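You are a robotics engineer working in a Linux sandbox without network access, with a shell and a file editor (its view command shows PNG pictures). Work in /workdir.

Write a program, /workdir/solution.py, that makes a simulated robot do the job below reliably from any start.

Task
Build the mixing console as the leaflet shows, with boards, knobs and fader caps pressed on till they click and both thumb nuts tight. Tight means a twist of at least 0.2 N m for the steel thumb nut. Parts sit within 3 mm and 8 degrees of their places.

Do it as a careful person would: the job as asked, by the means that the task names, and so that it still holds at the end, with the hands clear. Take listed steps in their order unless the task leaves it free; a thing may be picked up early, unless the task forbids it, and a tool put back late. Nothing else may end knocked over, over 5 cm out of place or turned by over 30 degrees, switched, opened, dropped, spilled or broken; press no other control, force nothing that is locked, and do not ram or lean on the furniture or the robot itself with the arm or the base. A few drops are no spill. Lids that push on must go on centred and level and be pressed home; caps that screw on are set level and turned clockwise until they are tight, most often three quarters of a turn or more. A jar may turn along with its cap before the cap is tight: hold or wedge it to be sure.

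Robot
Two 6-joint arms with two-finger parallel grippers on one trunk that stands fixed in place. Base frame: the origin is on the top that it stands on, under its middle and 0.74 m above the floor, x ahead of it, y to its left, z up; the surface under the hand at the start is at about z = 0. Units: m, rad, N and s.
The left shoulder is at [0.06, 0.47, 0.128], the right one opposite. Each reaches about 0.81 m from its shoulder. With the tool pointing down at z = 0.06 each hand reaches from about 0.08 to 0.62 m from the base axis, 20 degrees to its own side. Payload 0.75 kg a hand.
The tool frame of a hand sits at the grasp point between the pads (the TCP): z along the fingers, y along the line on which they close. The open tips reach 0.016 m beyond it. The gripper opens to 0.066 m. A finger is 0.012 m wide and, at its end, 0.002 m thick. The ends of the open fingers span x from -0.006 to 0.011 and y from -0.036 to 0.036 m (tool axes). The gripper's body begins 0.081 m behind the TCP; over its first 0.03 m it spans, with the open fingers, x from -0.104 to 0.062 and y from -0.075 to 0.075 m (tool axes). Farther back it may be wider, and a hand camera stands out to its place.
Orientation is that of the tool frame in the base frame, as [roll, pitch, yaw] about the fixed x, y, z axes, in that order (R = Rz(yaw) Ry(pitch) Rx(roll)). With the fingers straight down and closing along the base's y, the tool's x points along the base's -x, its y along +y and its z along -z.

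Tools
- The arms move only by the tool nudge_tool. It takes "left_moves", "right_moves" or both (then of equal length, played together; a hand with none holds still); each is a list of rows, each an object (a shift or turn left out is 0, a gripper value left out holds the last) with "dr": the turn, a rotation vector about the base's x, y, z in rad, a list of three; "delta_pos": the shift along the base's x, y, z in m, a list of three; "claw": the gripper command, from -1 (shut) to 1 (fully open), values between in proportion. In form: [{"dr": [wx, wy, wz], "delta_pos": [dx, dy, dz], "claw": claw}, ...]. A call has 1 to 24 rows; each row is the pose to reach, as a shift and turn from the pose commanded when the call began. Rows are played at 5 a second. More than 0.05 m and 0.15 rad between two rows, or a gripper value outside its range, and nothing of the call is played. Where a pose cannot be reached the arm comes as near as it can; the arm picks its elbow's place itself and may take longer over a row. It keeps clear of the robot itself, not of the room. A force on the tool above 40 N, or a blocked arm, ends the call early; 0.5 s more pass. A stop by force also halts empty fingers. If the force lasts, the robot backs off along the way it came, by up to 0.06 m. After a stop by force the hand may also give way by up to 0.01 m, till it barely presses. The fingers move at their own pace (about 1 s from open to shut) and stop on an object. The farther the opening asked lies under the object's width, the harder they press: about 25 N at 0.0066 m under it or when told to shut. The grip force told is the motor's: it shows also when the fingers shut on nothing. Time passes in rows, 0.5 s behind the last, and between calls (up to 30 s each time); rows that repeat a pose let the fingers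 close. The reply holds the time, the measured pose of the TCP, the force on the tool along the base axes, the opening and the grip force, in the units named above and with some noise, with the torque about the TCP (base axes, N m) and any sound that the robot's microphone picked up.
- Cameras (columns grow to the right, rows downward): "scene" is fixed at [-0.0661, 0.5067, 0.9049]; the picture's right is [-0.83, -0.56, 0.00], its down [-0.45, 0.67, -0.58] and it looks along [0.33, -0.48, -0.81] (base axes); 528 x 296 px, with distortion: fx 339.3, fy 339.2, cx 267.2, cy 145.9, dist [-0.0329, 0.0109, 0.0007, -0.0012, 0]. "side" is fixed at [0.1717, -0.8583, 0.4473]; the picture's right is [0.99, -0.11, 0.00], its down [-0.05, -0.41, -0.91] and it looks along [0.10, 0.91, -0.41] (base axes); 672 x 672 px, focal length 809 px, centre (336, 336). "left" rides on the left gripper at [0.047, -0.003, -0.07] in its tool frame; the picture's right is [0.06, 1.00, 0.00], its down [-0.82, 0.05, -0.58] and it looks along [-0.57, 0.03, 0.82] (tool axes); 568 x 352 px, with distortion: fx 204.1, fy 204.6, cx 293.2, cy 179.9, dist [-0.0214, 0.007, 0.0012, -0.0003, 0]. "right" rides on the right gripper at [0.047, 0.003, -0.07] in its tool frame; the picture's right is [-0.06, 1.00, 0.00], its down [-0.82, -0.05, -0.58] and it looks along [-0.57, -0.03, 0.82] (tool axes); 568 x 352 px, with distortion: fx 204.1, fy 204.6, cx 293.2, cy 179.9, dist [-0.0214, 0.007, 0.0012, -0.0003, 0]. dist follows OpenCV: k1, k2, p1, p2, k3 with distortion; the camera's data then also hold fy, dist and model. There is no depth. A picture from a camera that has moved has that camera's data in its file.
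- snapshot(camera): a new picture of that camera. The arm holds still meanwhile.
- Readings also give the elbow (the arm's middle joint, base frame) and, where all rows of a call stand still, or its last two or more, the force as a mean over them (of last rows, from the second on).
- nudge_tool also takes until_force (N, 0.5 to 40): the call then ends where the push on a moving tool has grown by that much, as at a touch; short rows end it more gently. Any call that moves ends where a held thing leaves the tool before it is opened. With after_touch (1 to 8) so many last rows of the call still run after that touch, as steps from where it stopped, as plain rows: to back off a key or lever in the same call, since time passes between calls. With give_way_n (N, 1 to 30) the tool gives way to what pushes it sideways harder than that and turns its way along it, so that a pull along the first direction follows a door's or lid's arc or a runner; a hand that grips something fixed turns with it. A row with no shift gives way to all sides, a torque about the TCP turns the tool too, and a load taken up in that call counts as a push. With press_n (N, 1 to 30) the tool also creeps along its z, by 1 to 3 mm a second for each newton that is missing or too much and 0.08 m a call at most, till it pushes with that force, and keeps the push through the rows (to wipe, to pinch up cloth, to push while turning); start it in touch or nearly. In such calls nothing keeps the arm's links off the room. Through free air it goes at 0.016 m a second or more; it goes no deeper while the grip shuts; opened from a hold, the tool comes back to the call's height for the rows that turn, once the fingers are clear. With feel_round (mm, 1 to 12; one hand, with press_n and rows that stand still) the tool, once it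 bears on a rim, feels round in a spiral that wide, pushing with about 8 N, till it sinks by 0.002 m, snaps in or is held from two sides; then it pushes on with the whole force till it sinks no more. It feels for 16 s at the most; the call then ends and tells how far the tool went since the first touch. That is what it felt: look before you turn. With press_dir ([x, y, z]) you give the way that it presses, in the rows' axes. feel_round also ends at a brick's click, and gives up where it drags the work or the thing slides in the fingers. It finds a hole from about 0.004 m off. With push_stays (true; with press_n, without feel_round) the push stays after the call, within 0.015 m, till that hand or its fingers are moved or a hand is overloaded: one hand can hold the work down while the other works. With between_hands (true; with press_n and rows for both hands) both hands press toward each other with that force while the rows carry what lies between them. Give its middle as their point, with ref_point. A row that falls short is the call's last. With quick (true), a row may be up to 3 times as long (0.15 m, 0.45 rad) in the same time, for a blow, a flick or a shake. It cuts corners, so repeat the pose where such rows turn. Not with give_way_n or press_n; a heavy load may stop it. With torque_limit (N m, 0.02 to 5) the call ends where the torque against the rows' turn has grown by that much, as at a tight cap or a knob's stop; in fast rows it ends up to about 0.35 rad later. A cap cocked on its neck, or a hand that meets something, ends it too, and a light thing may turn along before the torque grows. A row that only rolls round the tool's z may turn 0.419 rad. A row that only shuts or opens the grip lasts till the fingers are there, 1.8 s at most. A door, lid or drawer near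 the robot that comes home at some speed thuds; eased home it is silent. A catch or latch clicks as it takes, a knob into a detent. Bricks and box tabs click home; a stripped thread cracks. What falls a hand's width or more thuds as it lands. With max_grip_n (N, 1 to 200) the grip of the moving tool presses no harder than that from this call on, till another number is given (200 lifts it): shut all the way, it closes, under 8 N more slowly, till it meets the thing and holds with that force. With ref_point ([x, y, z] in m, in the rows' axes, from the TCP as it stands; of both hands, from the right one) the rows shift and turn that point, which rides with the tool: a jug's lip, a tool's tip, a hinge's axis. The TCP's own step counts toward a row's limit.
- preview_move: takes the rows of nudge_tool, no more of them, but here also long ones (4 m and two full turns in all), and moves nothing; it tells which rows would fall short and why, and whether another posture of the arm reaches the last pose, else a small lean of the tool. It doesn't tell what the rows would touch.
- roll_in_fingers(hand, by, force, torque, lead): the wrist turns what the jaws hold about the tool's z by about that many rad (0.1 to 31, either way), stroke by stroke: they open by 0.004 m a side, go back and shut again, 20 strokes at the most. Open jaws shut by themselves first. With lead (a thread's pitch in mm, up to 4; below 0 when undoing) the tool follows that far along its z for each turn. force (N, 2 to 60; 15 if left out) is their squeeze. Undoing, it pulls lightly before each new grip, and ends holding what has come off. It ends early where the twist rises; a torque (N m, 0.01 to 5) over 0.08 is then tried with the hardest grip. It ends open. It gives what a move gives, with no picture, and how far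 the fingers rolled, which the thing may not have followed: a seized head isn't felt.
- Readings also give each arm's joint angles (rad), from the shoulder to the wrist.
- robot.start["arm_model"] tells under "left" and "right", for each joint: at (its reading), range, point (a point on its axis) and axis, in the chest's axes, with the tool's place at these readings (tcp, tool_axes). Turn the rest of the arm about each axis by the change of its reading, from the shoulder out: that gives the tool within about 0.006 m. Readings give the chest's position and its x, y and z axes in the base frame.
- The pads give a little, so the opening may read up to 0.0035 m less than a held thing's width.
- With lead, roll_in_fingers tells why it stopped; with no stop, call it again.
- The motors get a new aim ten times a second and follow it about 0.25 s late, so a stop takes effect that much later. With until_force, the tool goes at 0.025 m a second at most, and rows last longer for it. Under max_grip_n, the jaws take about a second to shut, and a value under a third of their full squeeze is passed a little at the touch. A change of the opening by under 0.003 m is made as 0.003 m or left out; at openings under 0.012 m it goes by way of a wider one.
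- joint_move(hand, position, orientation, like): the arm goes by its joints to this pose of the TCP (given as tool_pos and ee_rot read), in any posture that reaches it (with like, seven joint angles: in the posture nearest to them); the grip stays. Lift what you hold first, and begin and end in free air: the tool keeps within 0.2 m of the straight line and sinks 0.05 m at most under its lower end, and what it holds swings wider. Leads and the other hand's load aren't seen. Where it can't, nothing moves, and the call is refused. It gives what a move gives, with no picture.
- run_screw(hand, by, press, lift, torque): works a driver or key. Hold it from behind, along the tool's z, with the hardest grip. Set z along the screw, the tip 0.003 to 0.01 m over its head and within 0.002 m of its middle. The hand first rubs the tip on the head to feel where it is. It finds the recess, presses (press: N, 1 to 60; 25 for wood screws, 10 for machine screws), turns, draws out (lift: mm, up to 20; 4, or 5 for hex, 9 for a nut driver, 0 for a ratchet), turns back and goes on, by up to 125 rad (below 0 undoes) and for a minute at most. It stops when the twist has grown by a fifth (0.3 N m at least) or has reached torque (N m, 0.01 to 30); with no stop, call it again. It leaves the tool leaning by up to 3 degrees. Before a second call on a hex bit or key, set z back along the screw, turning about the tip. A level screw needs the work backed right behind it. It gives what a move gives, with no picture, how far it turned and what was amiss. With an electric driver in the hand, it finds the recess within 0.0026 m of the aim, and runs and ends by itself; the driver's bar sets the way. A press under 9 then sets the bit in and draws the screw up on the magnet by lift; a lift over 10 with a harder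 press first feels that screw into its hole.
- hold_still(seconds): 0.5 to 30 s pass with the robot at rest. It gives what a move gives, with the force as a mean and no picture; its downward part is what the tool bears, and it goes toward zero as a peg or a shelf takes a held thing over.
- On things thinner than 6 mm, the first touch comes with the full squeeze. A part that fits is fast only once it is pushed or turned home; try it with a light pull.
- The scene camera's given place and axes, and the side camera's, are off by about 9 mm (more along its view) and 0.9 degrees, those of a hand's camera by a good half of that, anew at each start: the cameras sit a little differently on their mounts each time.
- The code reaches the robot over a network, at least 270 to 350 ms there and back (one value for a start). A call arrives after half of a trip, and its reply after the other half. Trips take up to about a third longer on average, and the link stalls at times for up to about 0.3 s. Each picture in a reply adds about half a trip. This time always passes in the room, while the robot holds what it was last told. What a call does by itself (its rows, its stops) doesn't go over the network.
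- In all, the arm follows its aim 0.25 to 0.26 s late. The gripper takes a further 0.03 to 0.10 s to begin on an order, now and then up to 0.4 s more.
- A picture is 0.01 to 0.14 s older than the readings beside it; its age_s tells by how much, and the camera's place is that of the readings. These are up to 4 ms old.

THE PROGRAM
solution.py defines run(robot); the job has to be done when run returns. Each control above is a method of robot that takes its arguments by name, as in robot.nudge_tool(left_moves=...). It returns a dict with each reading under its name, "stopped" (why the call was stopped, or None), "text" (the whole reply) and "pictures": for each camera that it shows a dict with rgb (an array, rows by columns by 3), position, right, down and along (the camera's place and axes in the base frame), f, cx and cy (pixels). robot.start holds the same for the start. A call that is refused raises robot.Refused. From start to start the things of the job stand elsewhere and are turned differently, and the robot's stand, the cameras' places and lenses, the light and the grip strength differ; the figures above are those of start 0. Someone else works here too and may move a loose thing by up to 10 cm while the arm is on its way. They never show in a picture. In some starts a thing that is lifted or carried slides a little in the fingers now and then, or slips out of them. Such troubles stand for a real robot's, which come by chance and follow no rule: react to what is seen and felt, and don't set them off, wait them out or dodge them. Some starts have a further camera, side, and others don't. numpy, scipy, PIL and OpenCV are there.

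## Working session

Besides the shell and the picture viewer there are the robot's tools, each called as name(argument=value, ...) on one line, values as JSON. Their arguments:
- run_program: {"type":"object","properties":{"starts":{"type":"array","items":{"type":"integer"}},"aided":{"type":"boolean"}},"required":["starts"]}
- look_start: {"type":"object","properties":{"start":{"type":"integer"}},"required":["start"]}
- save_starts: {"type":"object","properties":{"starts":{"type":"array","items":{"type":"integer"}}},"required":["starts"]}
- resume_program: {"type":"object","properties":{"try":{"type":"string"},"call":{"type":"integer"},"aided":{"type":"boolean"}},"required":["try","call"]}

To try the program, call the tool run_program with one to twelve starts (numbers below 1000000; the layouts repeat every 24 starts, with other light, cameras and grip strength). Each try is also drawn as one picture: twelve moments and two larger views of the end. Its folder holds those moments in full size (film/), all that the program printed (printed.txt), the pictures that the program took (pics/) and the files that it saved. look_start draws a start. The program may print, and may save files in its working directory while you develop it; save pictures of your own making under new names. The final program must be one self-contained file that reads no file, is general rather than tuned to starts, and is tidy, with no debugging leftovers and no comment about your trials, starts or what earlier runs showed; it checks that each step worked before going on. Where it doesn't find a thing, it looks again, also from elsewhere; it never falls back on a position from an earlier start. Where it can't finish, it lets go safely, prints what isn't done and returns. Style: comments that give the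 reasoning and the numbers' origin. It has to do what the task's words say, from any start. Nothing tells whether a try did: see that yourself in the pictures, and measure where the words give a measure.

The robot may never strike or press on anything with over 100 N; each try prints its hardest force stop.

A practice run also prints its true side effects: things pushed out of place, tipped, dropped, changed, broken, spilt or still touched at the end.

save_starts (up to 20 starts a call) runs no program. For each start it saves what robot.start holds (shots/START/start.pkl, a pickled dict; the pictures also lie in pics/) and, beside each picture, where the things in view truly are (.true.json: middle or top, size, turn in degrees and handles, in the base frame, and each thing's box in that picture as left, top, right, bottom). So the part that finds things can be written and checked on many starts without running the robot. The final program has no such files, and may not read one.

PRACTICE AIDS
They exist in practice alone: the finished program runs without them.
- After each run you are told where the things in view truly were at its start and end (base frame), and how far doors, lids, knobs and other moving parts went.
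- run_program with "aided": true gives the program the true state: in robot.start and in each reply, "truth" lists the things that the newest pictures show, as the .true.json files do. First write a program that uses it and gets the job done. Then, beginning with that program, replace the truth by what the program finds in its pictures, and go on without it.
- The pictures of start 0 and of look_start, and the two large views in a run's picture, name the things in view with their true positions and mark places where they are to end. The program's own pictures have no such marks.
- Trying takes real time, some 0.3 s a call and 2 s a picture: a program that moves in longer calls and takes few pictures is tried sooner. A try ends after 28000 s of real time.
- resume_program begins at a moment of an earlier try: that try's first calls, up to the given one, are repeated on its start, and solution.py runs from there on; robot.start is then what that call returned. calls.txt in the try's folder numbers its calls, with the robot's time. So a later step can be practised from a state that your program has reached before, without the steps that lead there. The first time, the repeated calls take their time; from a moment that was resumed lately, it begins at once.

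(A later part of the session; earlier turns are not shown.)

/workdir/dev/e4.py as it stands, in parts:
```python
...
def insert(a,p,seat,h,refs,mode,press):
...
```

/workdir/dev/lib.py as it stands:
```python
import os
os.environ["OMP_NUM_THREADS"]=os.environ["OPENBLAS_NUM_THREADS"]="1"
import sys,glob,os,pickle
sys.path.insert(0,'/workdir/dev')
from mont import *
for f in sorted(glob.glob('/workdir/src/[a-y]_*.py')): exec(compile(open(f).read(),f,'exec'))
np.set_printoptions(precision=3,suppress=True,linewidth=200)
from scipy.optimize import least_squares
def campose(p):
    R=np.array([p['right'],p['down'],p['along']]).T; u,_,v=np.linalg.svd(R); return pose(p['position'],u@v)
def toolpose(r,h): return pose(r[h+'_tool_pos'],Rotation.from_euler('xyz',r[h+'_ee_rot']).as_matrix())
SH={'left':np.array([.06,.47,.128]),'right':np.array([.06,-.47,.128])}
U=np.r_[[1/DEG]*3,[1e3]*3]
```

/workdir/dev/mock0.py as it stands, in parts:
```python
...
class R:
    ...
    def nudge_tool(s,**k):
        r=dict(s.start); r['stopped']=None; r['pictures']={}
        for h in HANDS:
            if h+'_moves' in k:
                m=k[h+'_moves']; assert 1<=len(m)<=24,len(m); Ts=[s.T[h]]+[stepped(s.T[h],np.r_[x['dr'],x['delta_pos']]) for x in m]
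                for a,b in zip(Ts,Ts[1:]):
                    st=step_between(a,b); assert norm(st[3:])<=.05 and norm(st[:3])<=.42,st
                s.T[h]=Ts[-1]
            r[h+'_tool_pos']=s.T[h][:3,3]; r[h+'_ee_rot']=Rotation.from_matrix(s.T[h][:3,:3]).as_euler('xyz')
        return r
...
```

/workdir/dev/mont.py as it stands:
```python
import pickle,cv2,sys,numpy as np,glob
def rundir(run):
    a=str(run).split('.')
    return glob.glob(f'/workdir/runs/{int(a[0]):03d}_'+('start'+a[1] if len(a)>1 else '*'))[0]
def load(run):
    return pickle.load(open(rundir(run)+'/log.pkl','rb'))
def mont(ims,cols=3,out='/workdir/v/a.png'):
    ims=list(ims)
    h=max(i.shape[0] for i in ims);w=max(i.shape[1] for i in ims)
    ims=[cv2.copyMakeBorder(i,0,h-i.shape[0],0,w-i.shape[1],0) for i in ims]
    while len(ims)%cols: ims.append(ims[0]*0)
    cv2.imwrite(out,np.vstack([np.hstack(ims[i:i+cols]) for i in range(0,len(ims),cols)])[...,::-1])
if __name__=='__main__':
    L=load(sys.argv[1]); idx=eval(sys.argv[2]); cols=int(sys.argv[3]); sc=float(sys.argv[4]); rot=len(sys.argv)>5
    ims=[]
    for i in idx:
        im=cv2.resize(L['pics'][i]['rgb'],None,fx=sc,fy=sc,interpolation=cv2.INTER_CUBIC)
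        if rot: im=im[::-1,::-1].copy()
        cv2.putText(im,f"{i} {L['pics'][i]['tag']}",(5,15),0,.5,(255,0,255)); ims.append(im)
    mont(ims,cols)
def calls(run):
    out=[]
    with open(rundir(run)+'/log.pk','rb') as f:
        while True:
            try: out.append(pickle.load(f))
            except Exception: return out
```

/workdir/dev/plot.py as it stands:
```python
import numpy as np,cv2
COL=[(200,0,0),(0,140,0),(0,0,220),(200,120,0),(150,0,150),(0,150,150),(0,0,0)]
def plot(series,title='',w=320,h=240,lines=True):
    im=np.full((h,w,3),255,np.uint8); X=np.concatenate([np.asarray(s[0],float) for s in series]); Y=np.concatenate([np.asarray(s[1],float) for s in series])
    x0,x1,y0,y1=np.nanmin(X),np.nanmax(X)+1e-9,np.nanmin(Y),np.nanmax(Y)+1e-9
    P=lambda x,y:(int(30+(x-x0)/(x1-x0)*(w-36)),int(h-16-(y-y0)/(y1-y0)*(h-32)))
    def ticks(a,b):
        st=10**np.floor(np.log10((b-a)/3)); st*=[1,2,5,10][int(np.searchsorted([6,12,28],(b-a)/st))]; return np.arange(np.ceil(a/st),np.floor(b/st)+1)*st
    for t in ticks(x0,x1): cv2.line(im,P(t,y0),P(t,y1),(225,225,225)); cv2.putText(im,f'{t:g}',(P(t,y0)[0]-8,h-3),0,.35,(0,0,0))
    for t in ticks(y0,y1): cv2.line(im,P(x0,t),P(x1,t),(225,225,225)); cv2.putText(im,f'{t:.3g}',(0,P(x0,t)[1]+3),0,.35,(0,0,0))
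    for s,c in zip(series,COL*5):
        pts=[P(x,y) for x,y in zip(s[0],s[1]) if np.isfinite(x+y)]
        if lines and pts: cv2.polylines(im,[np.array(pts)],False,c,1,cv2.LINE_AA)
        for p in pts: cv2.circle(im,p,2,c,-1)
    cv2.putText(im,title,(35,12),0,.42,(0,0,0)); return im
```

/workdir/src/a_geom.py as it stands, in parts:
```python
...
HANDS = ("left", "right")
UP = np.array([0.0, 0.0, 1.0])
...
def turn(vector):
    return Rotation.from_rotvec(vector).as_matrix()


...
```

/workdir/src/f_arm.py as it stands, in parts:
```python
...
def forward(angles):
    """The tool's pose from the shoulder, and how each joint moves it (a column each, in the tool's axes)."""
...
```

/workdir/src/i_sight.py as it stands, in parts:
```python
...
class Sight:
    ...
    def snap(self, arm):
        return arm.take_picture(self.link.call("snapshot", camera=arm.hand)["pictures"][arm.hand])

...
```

View /workdir/v/a.png

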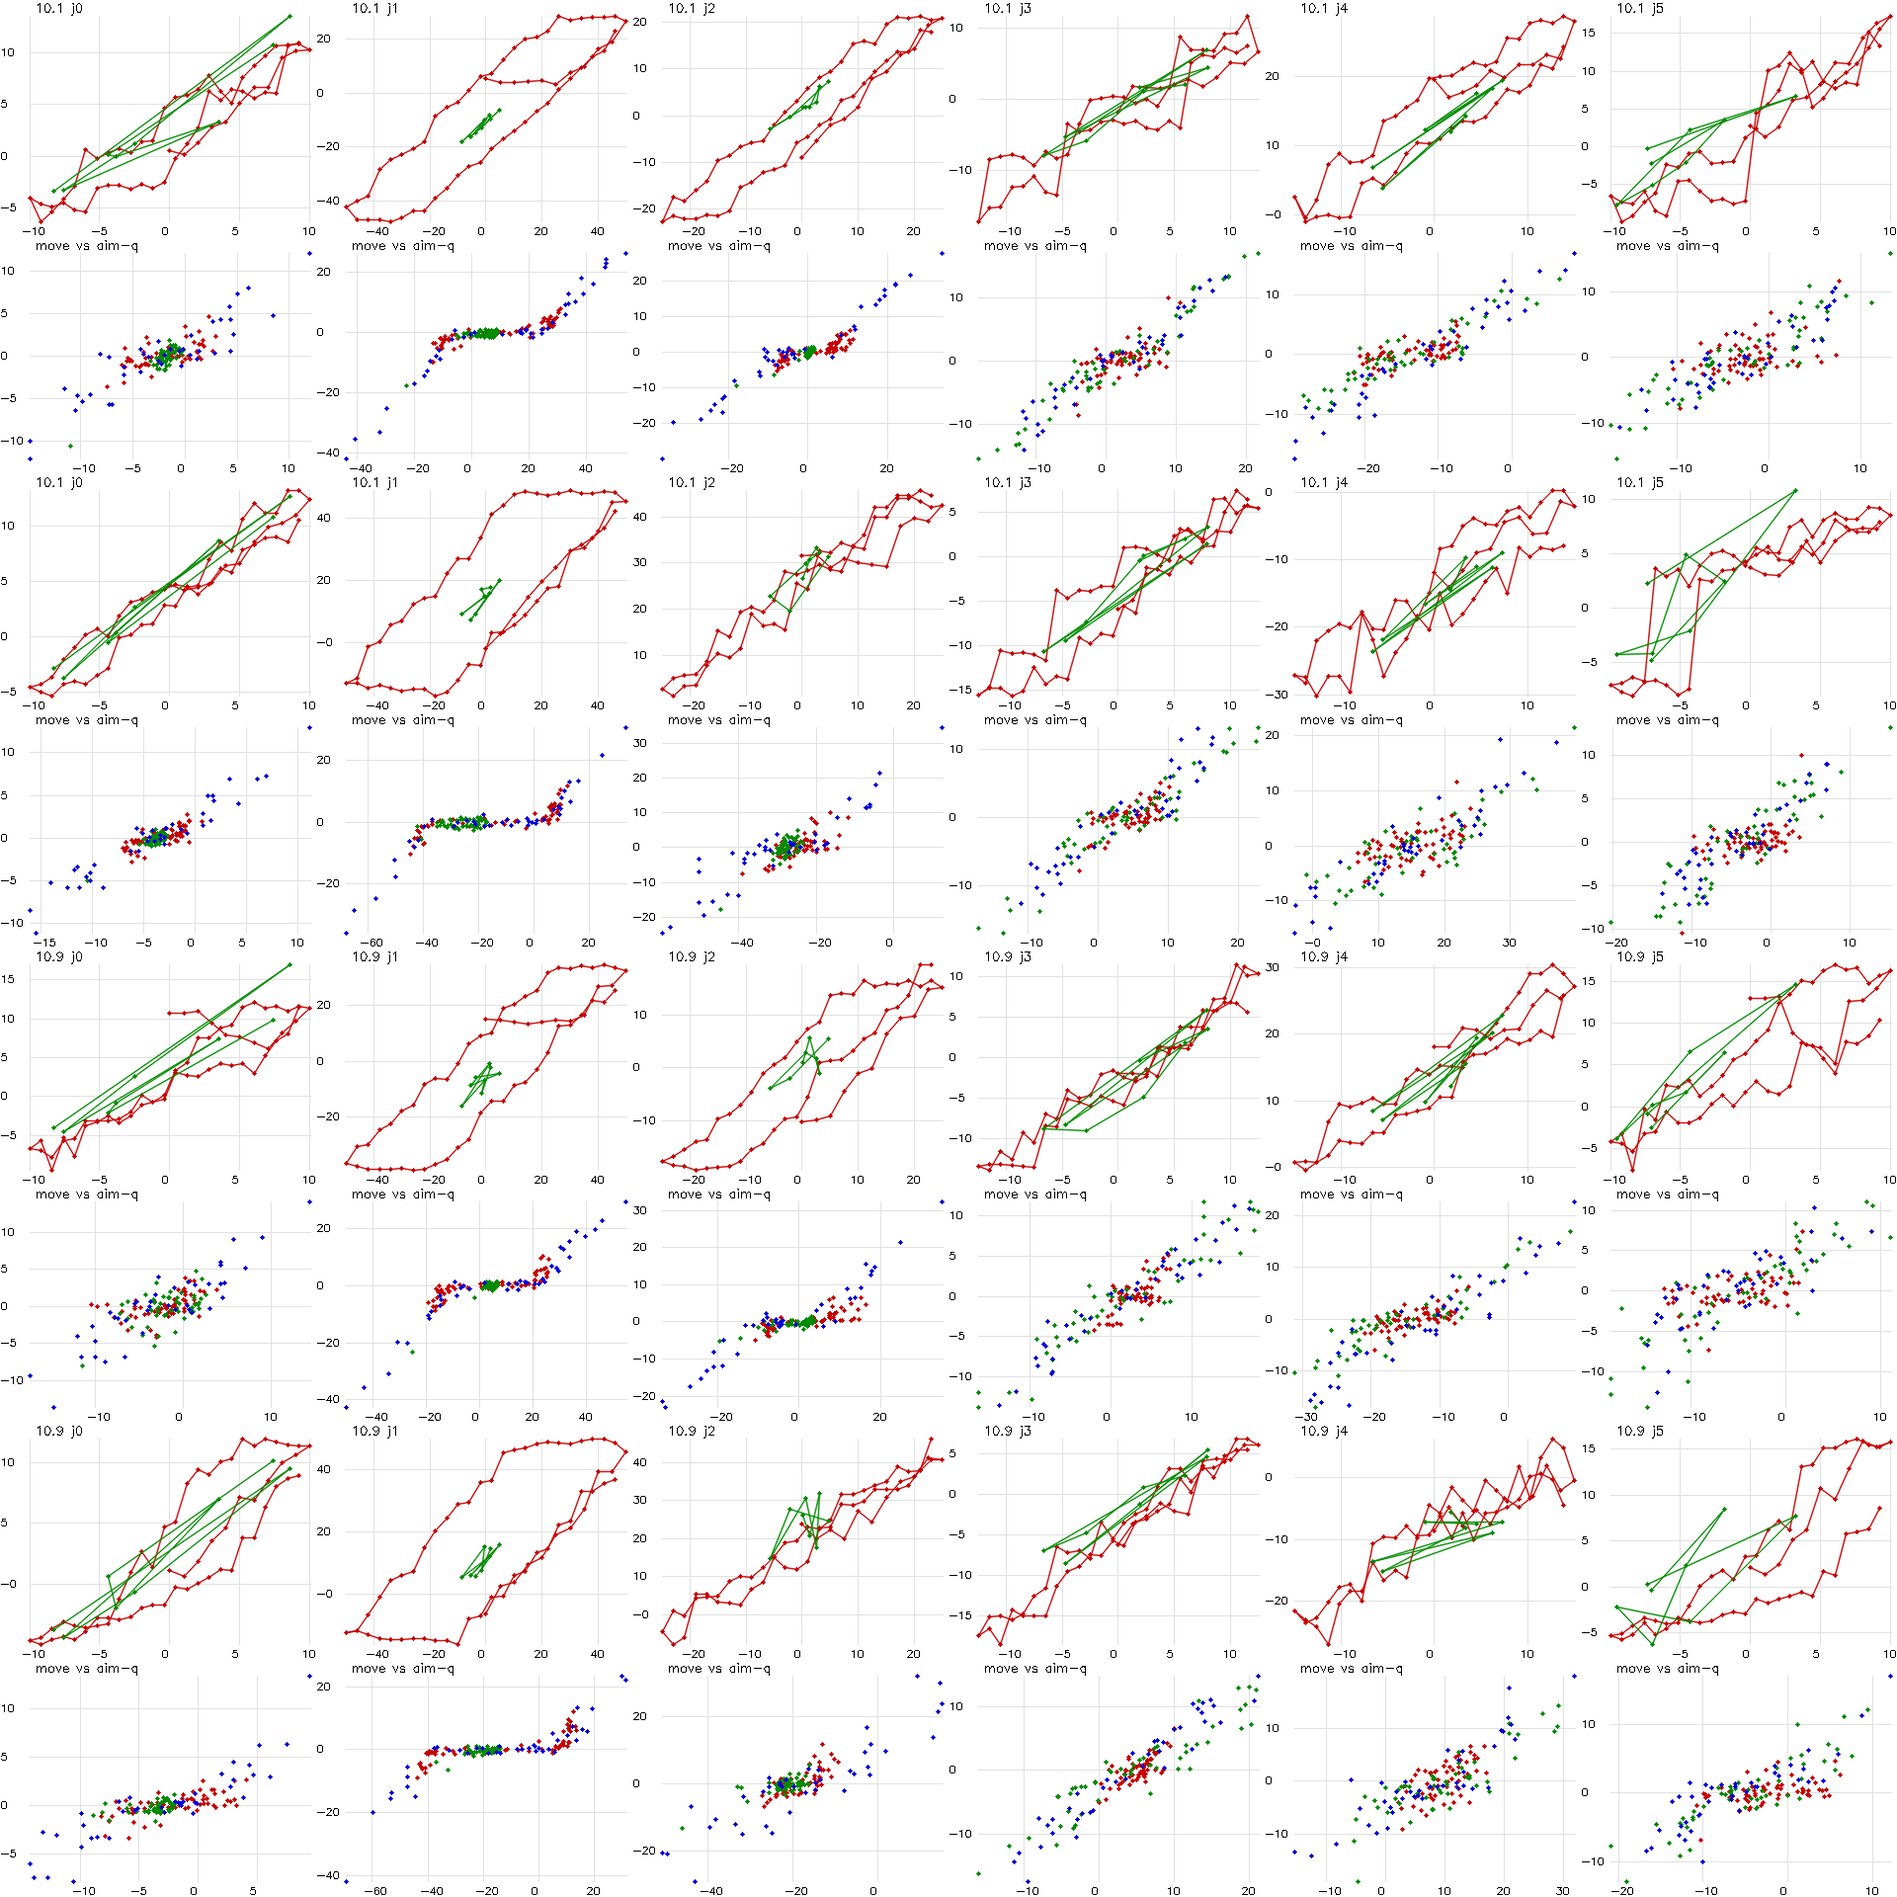

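```bash
cd /workdir && cat > dev/fr3.py <<'E'
from lib import *
from plot import *
ims=[]; np.set_printoptions(precision=2)
for run in ('10.1','10.9'):
  for h,L in zip(HANDS,pickle.load(open(rundir(run)+'/fr.pk','rb'))):
    tag=np.array([l[0] for l in L]); C=np.array([l[1] for l in L]);Q=np.array([l[2] for l in L])
    JA=np.array([l[3][h+'_joint angles'] for l in L])[:,[0,1,3,4,5,6]]
    sg=np.sign(np.median(JA*Q,0)); sg[3]=np.sign((JA[:,3]*Q[:,3]).sum()); JA=JA*sg
    print(run,h,sg,'JA-Q mean',(JA-Q).mean(0)*1e3,'sd',(JA-Q).std(0)*1e3)
    q0=C[tag=='go'][-1]; W=turn(UP*q0[0])
    E=np.array([(forward(q)[0]-forward(c)[0])[:3,3]@W for c,q in zip(C,Q)])*1e3
    for t in ('ramp','wrist','all','dither'): print('  ',t,'tcp err radial,tang,z mean',E[tag==t].mean(0),'sd',E[tag==t].std(0))
    for j in range(6):
        ims.append(plot([((C[1:]-JA[:-1])[tag[1:]==t,j]*1e3,(JA[1:]-JA[:-1])[tag[1:]==t,j]*1e3) for t in ('ramp','wrist','all')],f'move vs aim-q',lines=False))
    tau=[]
    for l in L:
        T,J=forward(l[2]); r=l[3]; tau.append(J.T@np.r_[T[:3,:3].T@r[h+'_ft_torque'],T[:3,:3].T@r[h+'_force']])
    tau=np.array(tau)
    if run=='10.1':
      for j in range(6): ims.append(plot([((C-Q)[tag==t,j]*1e3,tau[tag==t,j]) for t in ('ramp','wrist','all')],f'tau vs e',lines=False))
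mont(ims,6); print(L[50][3]['text'])
E
python3 dev/fr3.py
```

```text
10.1 left [-1.  1.  1. -1.  1. -1.] JA-Q mean [ 0.11  0.39  0.59 -0.47 -0.3   1.07] sd [0.74 0.81 0.8  0.94 0.92 1.06]
   ramp tcp err radial,tang,z mean [-2.51  0.09  3.13] sd [1.6  0.85 4.82]
   wrist tcp err radial,tang,z mean [-2.92  0.19  1.27] sd [0.93 0.52 1.31]
   all tcp err radial,tang,z mean [-3.49  0.31  2.47] sd [1.77 0.76 4.1 ]
   dither tcp err radial,tang,z mean [-3.11  0.7   2.46] sd [0.23 0.4  0.31]
10.1 right [1. 1. 1. 1. 1. 1.] JA-Q mean [-0.04 -0.    0.81  0.73 -0.51 -1.06] sd [0.71 0.88 1.42 0.78 1.27 0.83]
   ramp tcp err radial,tang,z mean [ -2.7    0.83 -14.25] sd [1.3  1.07 9.36]
   wrist tcp err radial,tang,z mean [ -3.42   1.04 -20.88] sd [0.99 0.69 2.68]
   all tcp err radial,tang,z mean [ -3.63   1.3  -15.23] sd [1.7  1.06 8.5 ]
   dither tcp err radial,tang,z mean [ -3.28   1.4  -15.99] sd [0.41 0.31 0.9 ]
10.9 left [-1.  1.  1. -1.  1. -1.] JA-Q mean [ 0.05  0.39  0.76 -0.52 -0.42  1.08] sd [0.83 0.79 0.82 0.78 0.91 1.15]
   ramp tcp err radial,tang,z mean [-2.18  0.07  1.64] sd [1.8  0.79 5.18]
   wrist tcp err radial,tang,z mean [-3.19  0.06  1.28] sd [1.46 0.69 1.58]
   all tcp err radial,tang,z mean [-3.45  0.27  1.24] sd [1.92 0.89 4.5 ]
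   dither tcp err radial,tang,z mean [-2.98  0.38  1.38] sd [0.51 0.34 0.66]
10.9 right [1. 1. 1. 1. 1. 1.] JA-Q mean [-0.15  0.01  0.68  0.7  -0.44 -1.05] sd [0.64 0.83 1.16 0.85 1.03 0.8 ]
   ramp tcp err radial,tang,z mean [ -2.34   0.04 -12.03] sd [1.14 1.44 9.84]
   wrist tcp err radial,tang,z mean [ -2.99   0.86 -16.06] sd [1.11 1.06 2.77]
   all tcp err radial,tang,z mean [ -2.41   0.75 -11.43] sd [1.66 1.59 8.62]
   dither tcp err radial,tang,z mean [ -3.4    0.99 -13.  ] sd [0.7  0.64 1.77]
time_s: 59.1
left_tool_pos: [0.2484, 0.2622, 0.1537]
left_ee_rot: [-3.138, 0.0, -3.14]
left_force: [1.3, -0.7, 2.7]
left_ft_torque: [0.01, 0.07, -0.03]
left_opening: 0.0661
left_finger_force: 0.1
left_joint angles: [0.833, -0.225, 0.0, 2.066, 0.002, 1.299, 0.833]
left_elbow: [0.0541, 0.477, 0.4338]
right_tool_pos: [0.2695, -0.0133, 0.1236]
right_ee_rot: [-3.129, -0.002, -3.14]
right_force: [0.1, 0.2, 0.8]
right_ft_torque: [-0.02, -0.02, 0.0]
right_opening: 0.0661
right_finger_force: 0.0
right_joint angles: [1.141, 0.545, 0.0, 1.127, -0.003, 1.482, 1.14]
right_elbow: [0.146, -0.282, 0.3539]
left joints allow a turn about the tool's z of: [3.84, -2.094]
right joints allow a turn about the tool's z of: [1.92, -4.189]
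chest position: [-0.0, 0.0, 0.1279]
chest axes: [[1.0, 0.0, 0.0], [0.0, 1.0, 0.0], [0.0, 0.0, 1.0]]
```

View /workdir/v/a.png

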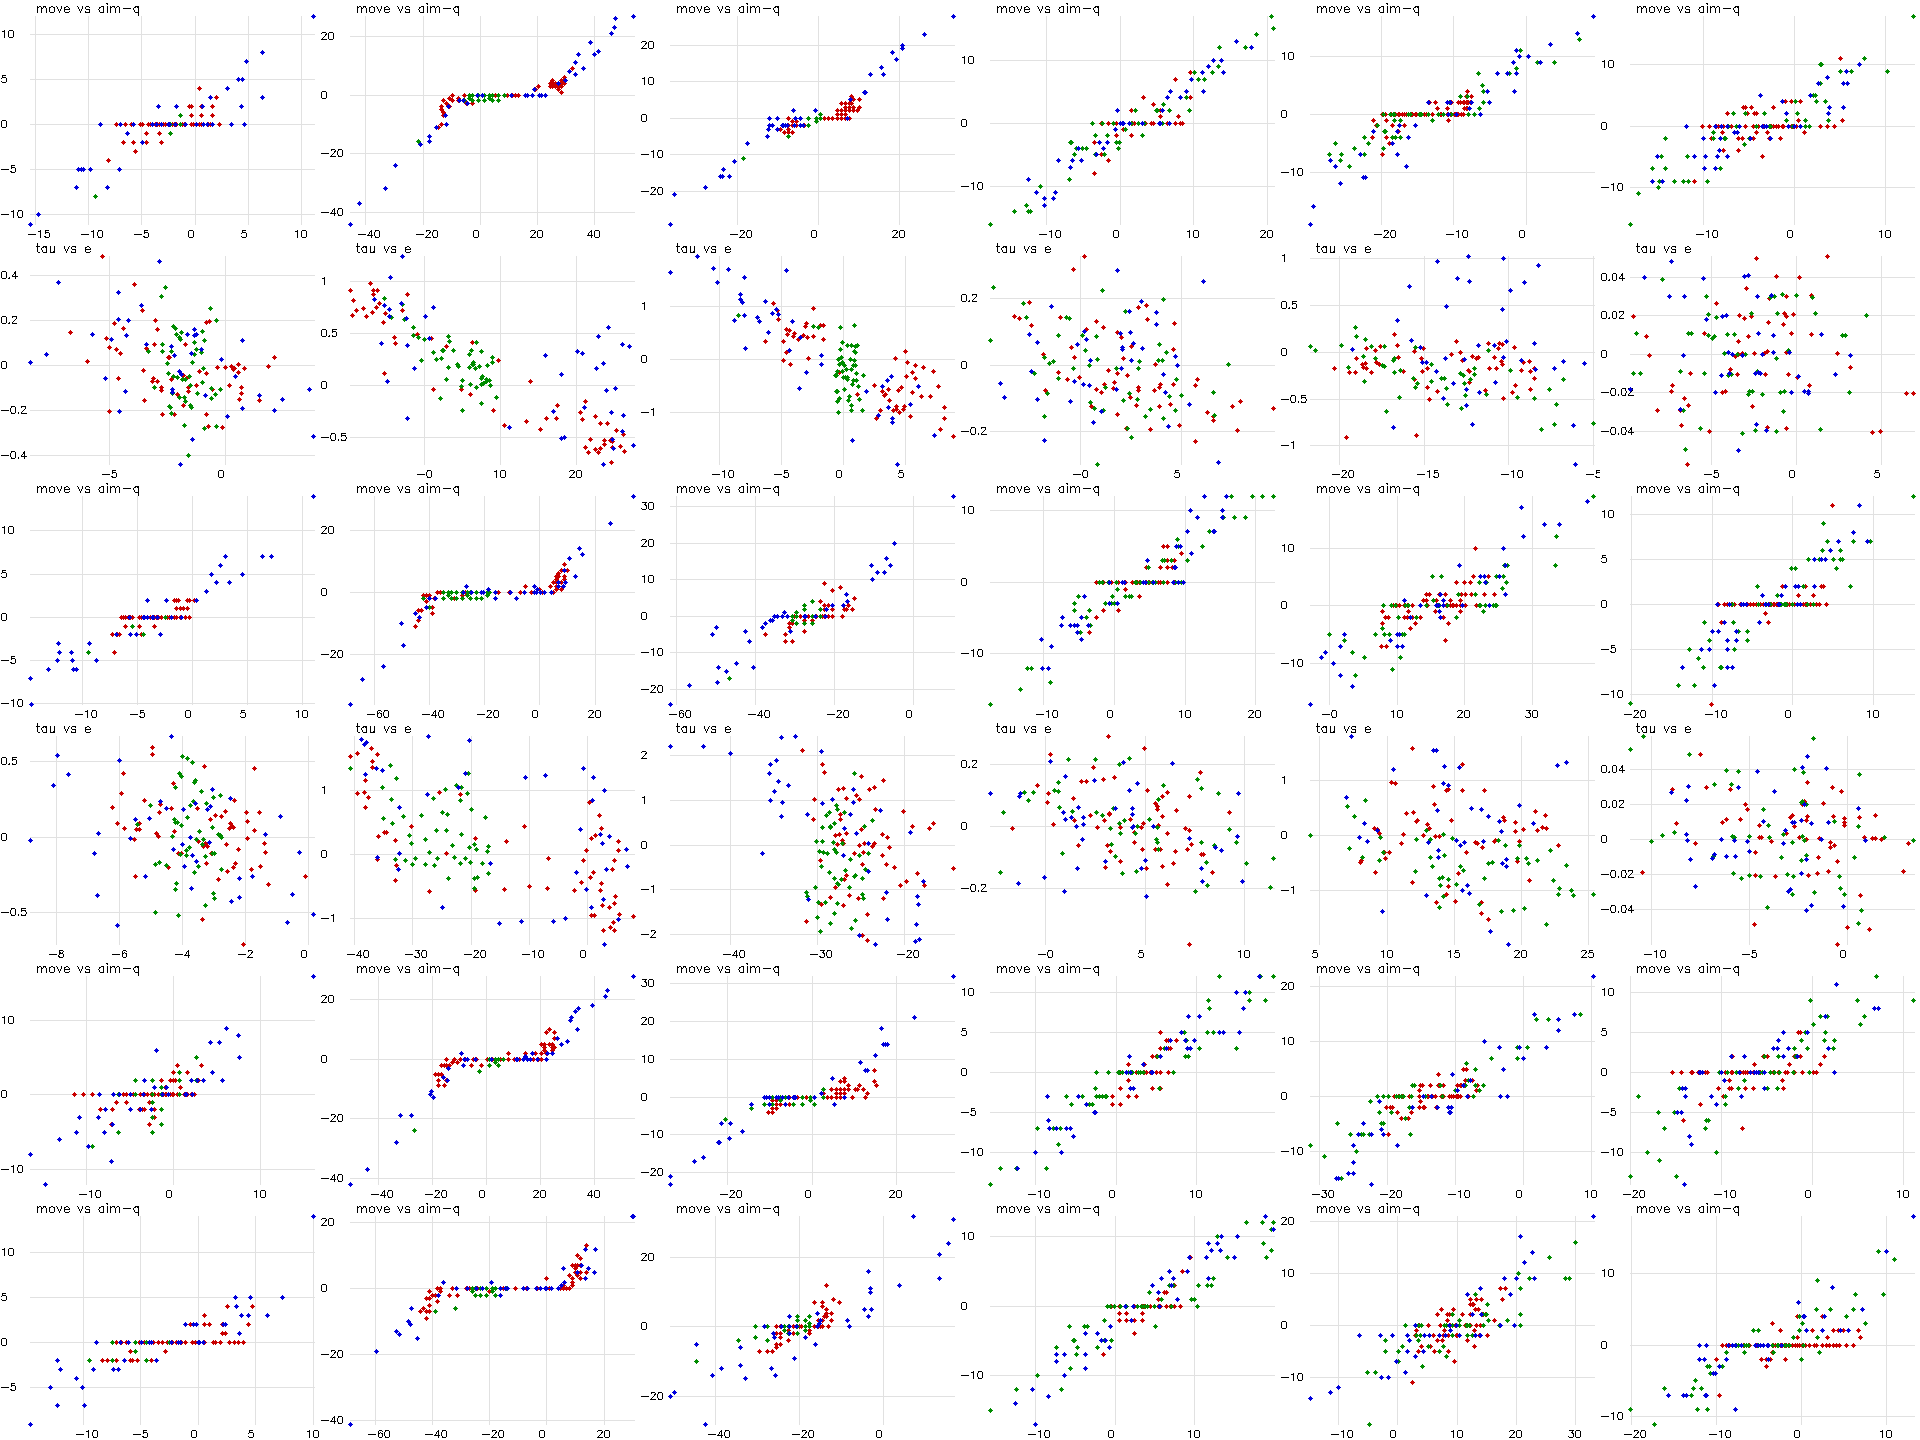

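```bash
cd /workdir && python3 - <<'E'
import sys; sys.path.insert(0,'dev')
from lib import *
ims=[]
for run,sel in (('8.20',slice(-11,None)),('8.0',slice(-11,-6)),('8.2',slice(-11,-3))):
    P=[(n,k,r) for n,name,k,r in calls(run) if name=='snapshot'][sel]
    for n,k,r in P:
        im=r['pictures'][k['camera']]['rgb'][30:250,190:400]; im=cv2.resize(im,None,fx=1.5,fy=1.5,interpolation=cv2.INTER_CUBIC); cv2.putText(im,f'{run}:{n}',(5,15),0,.5,(255,0,255)); ims.append(im)
mont(ims,6)
E
```

```text
(no output)
```

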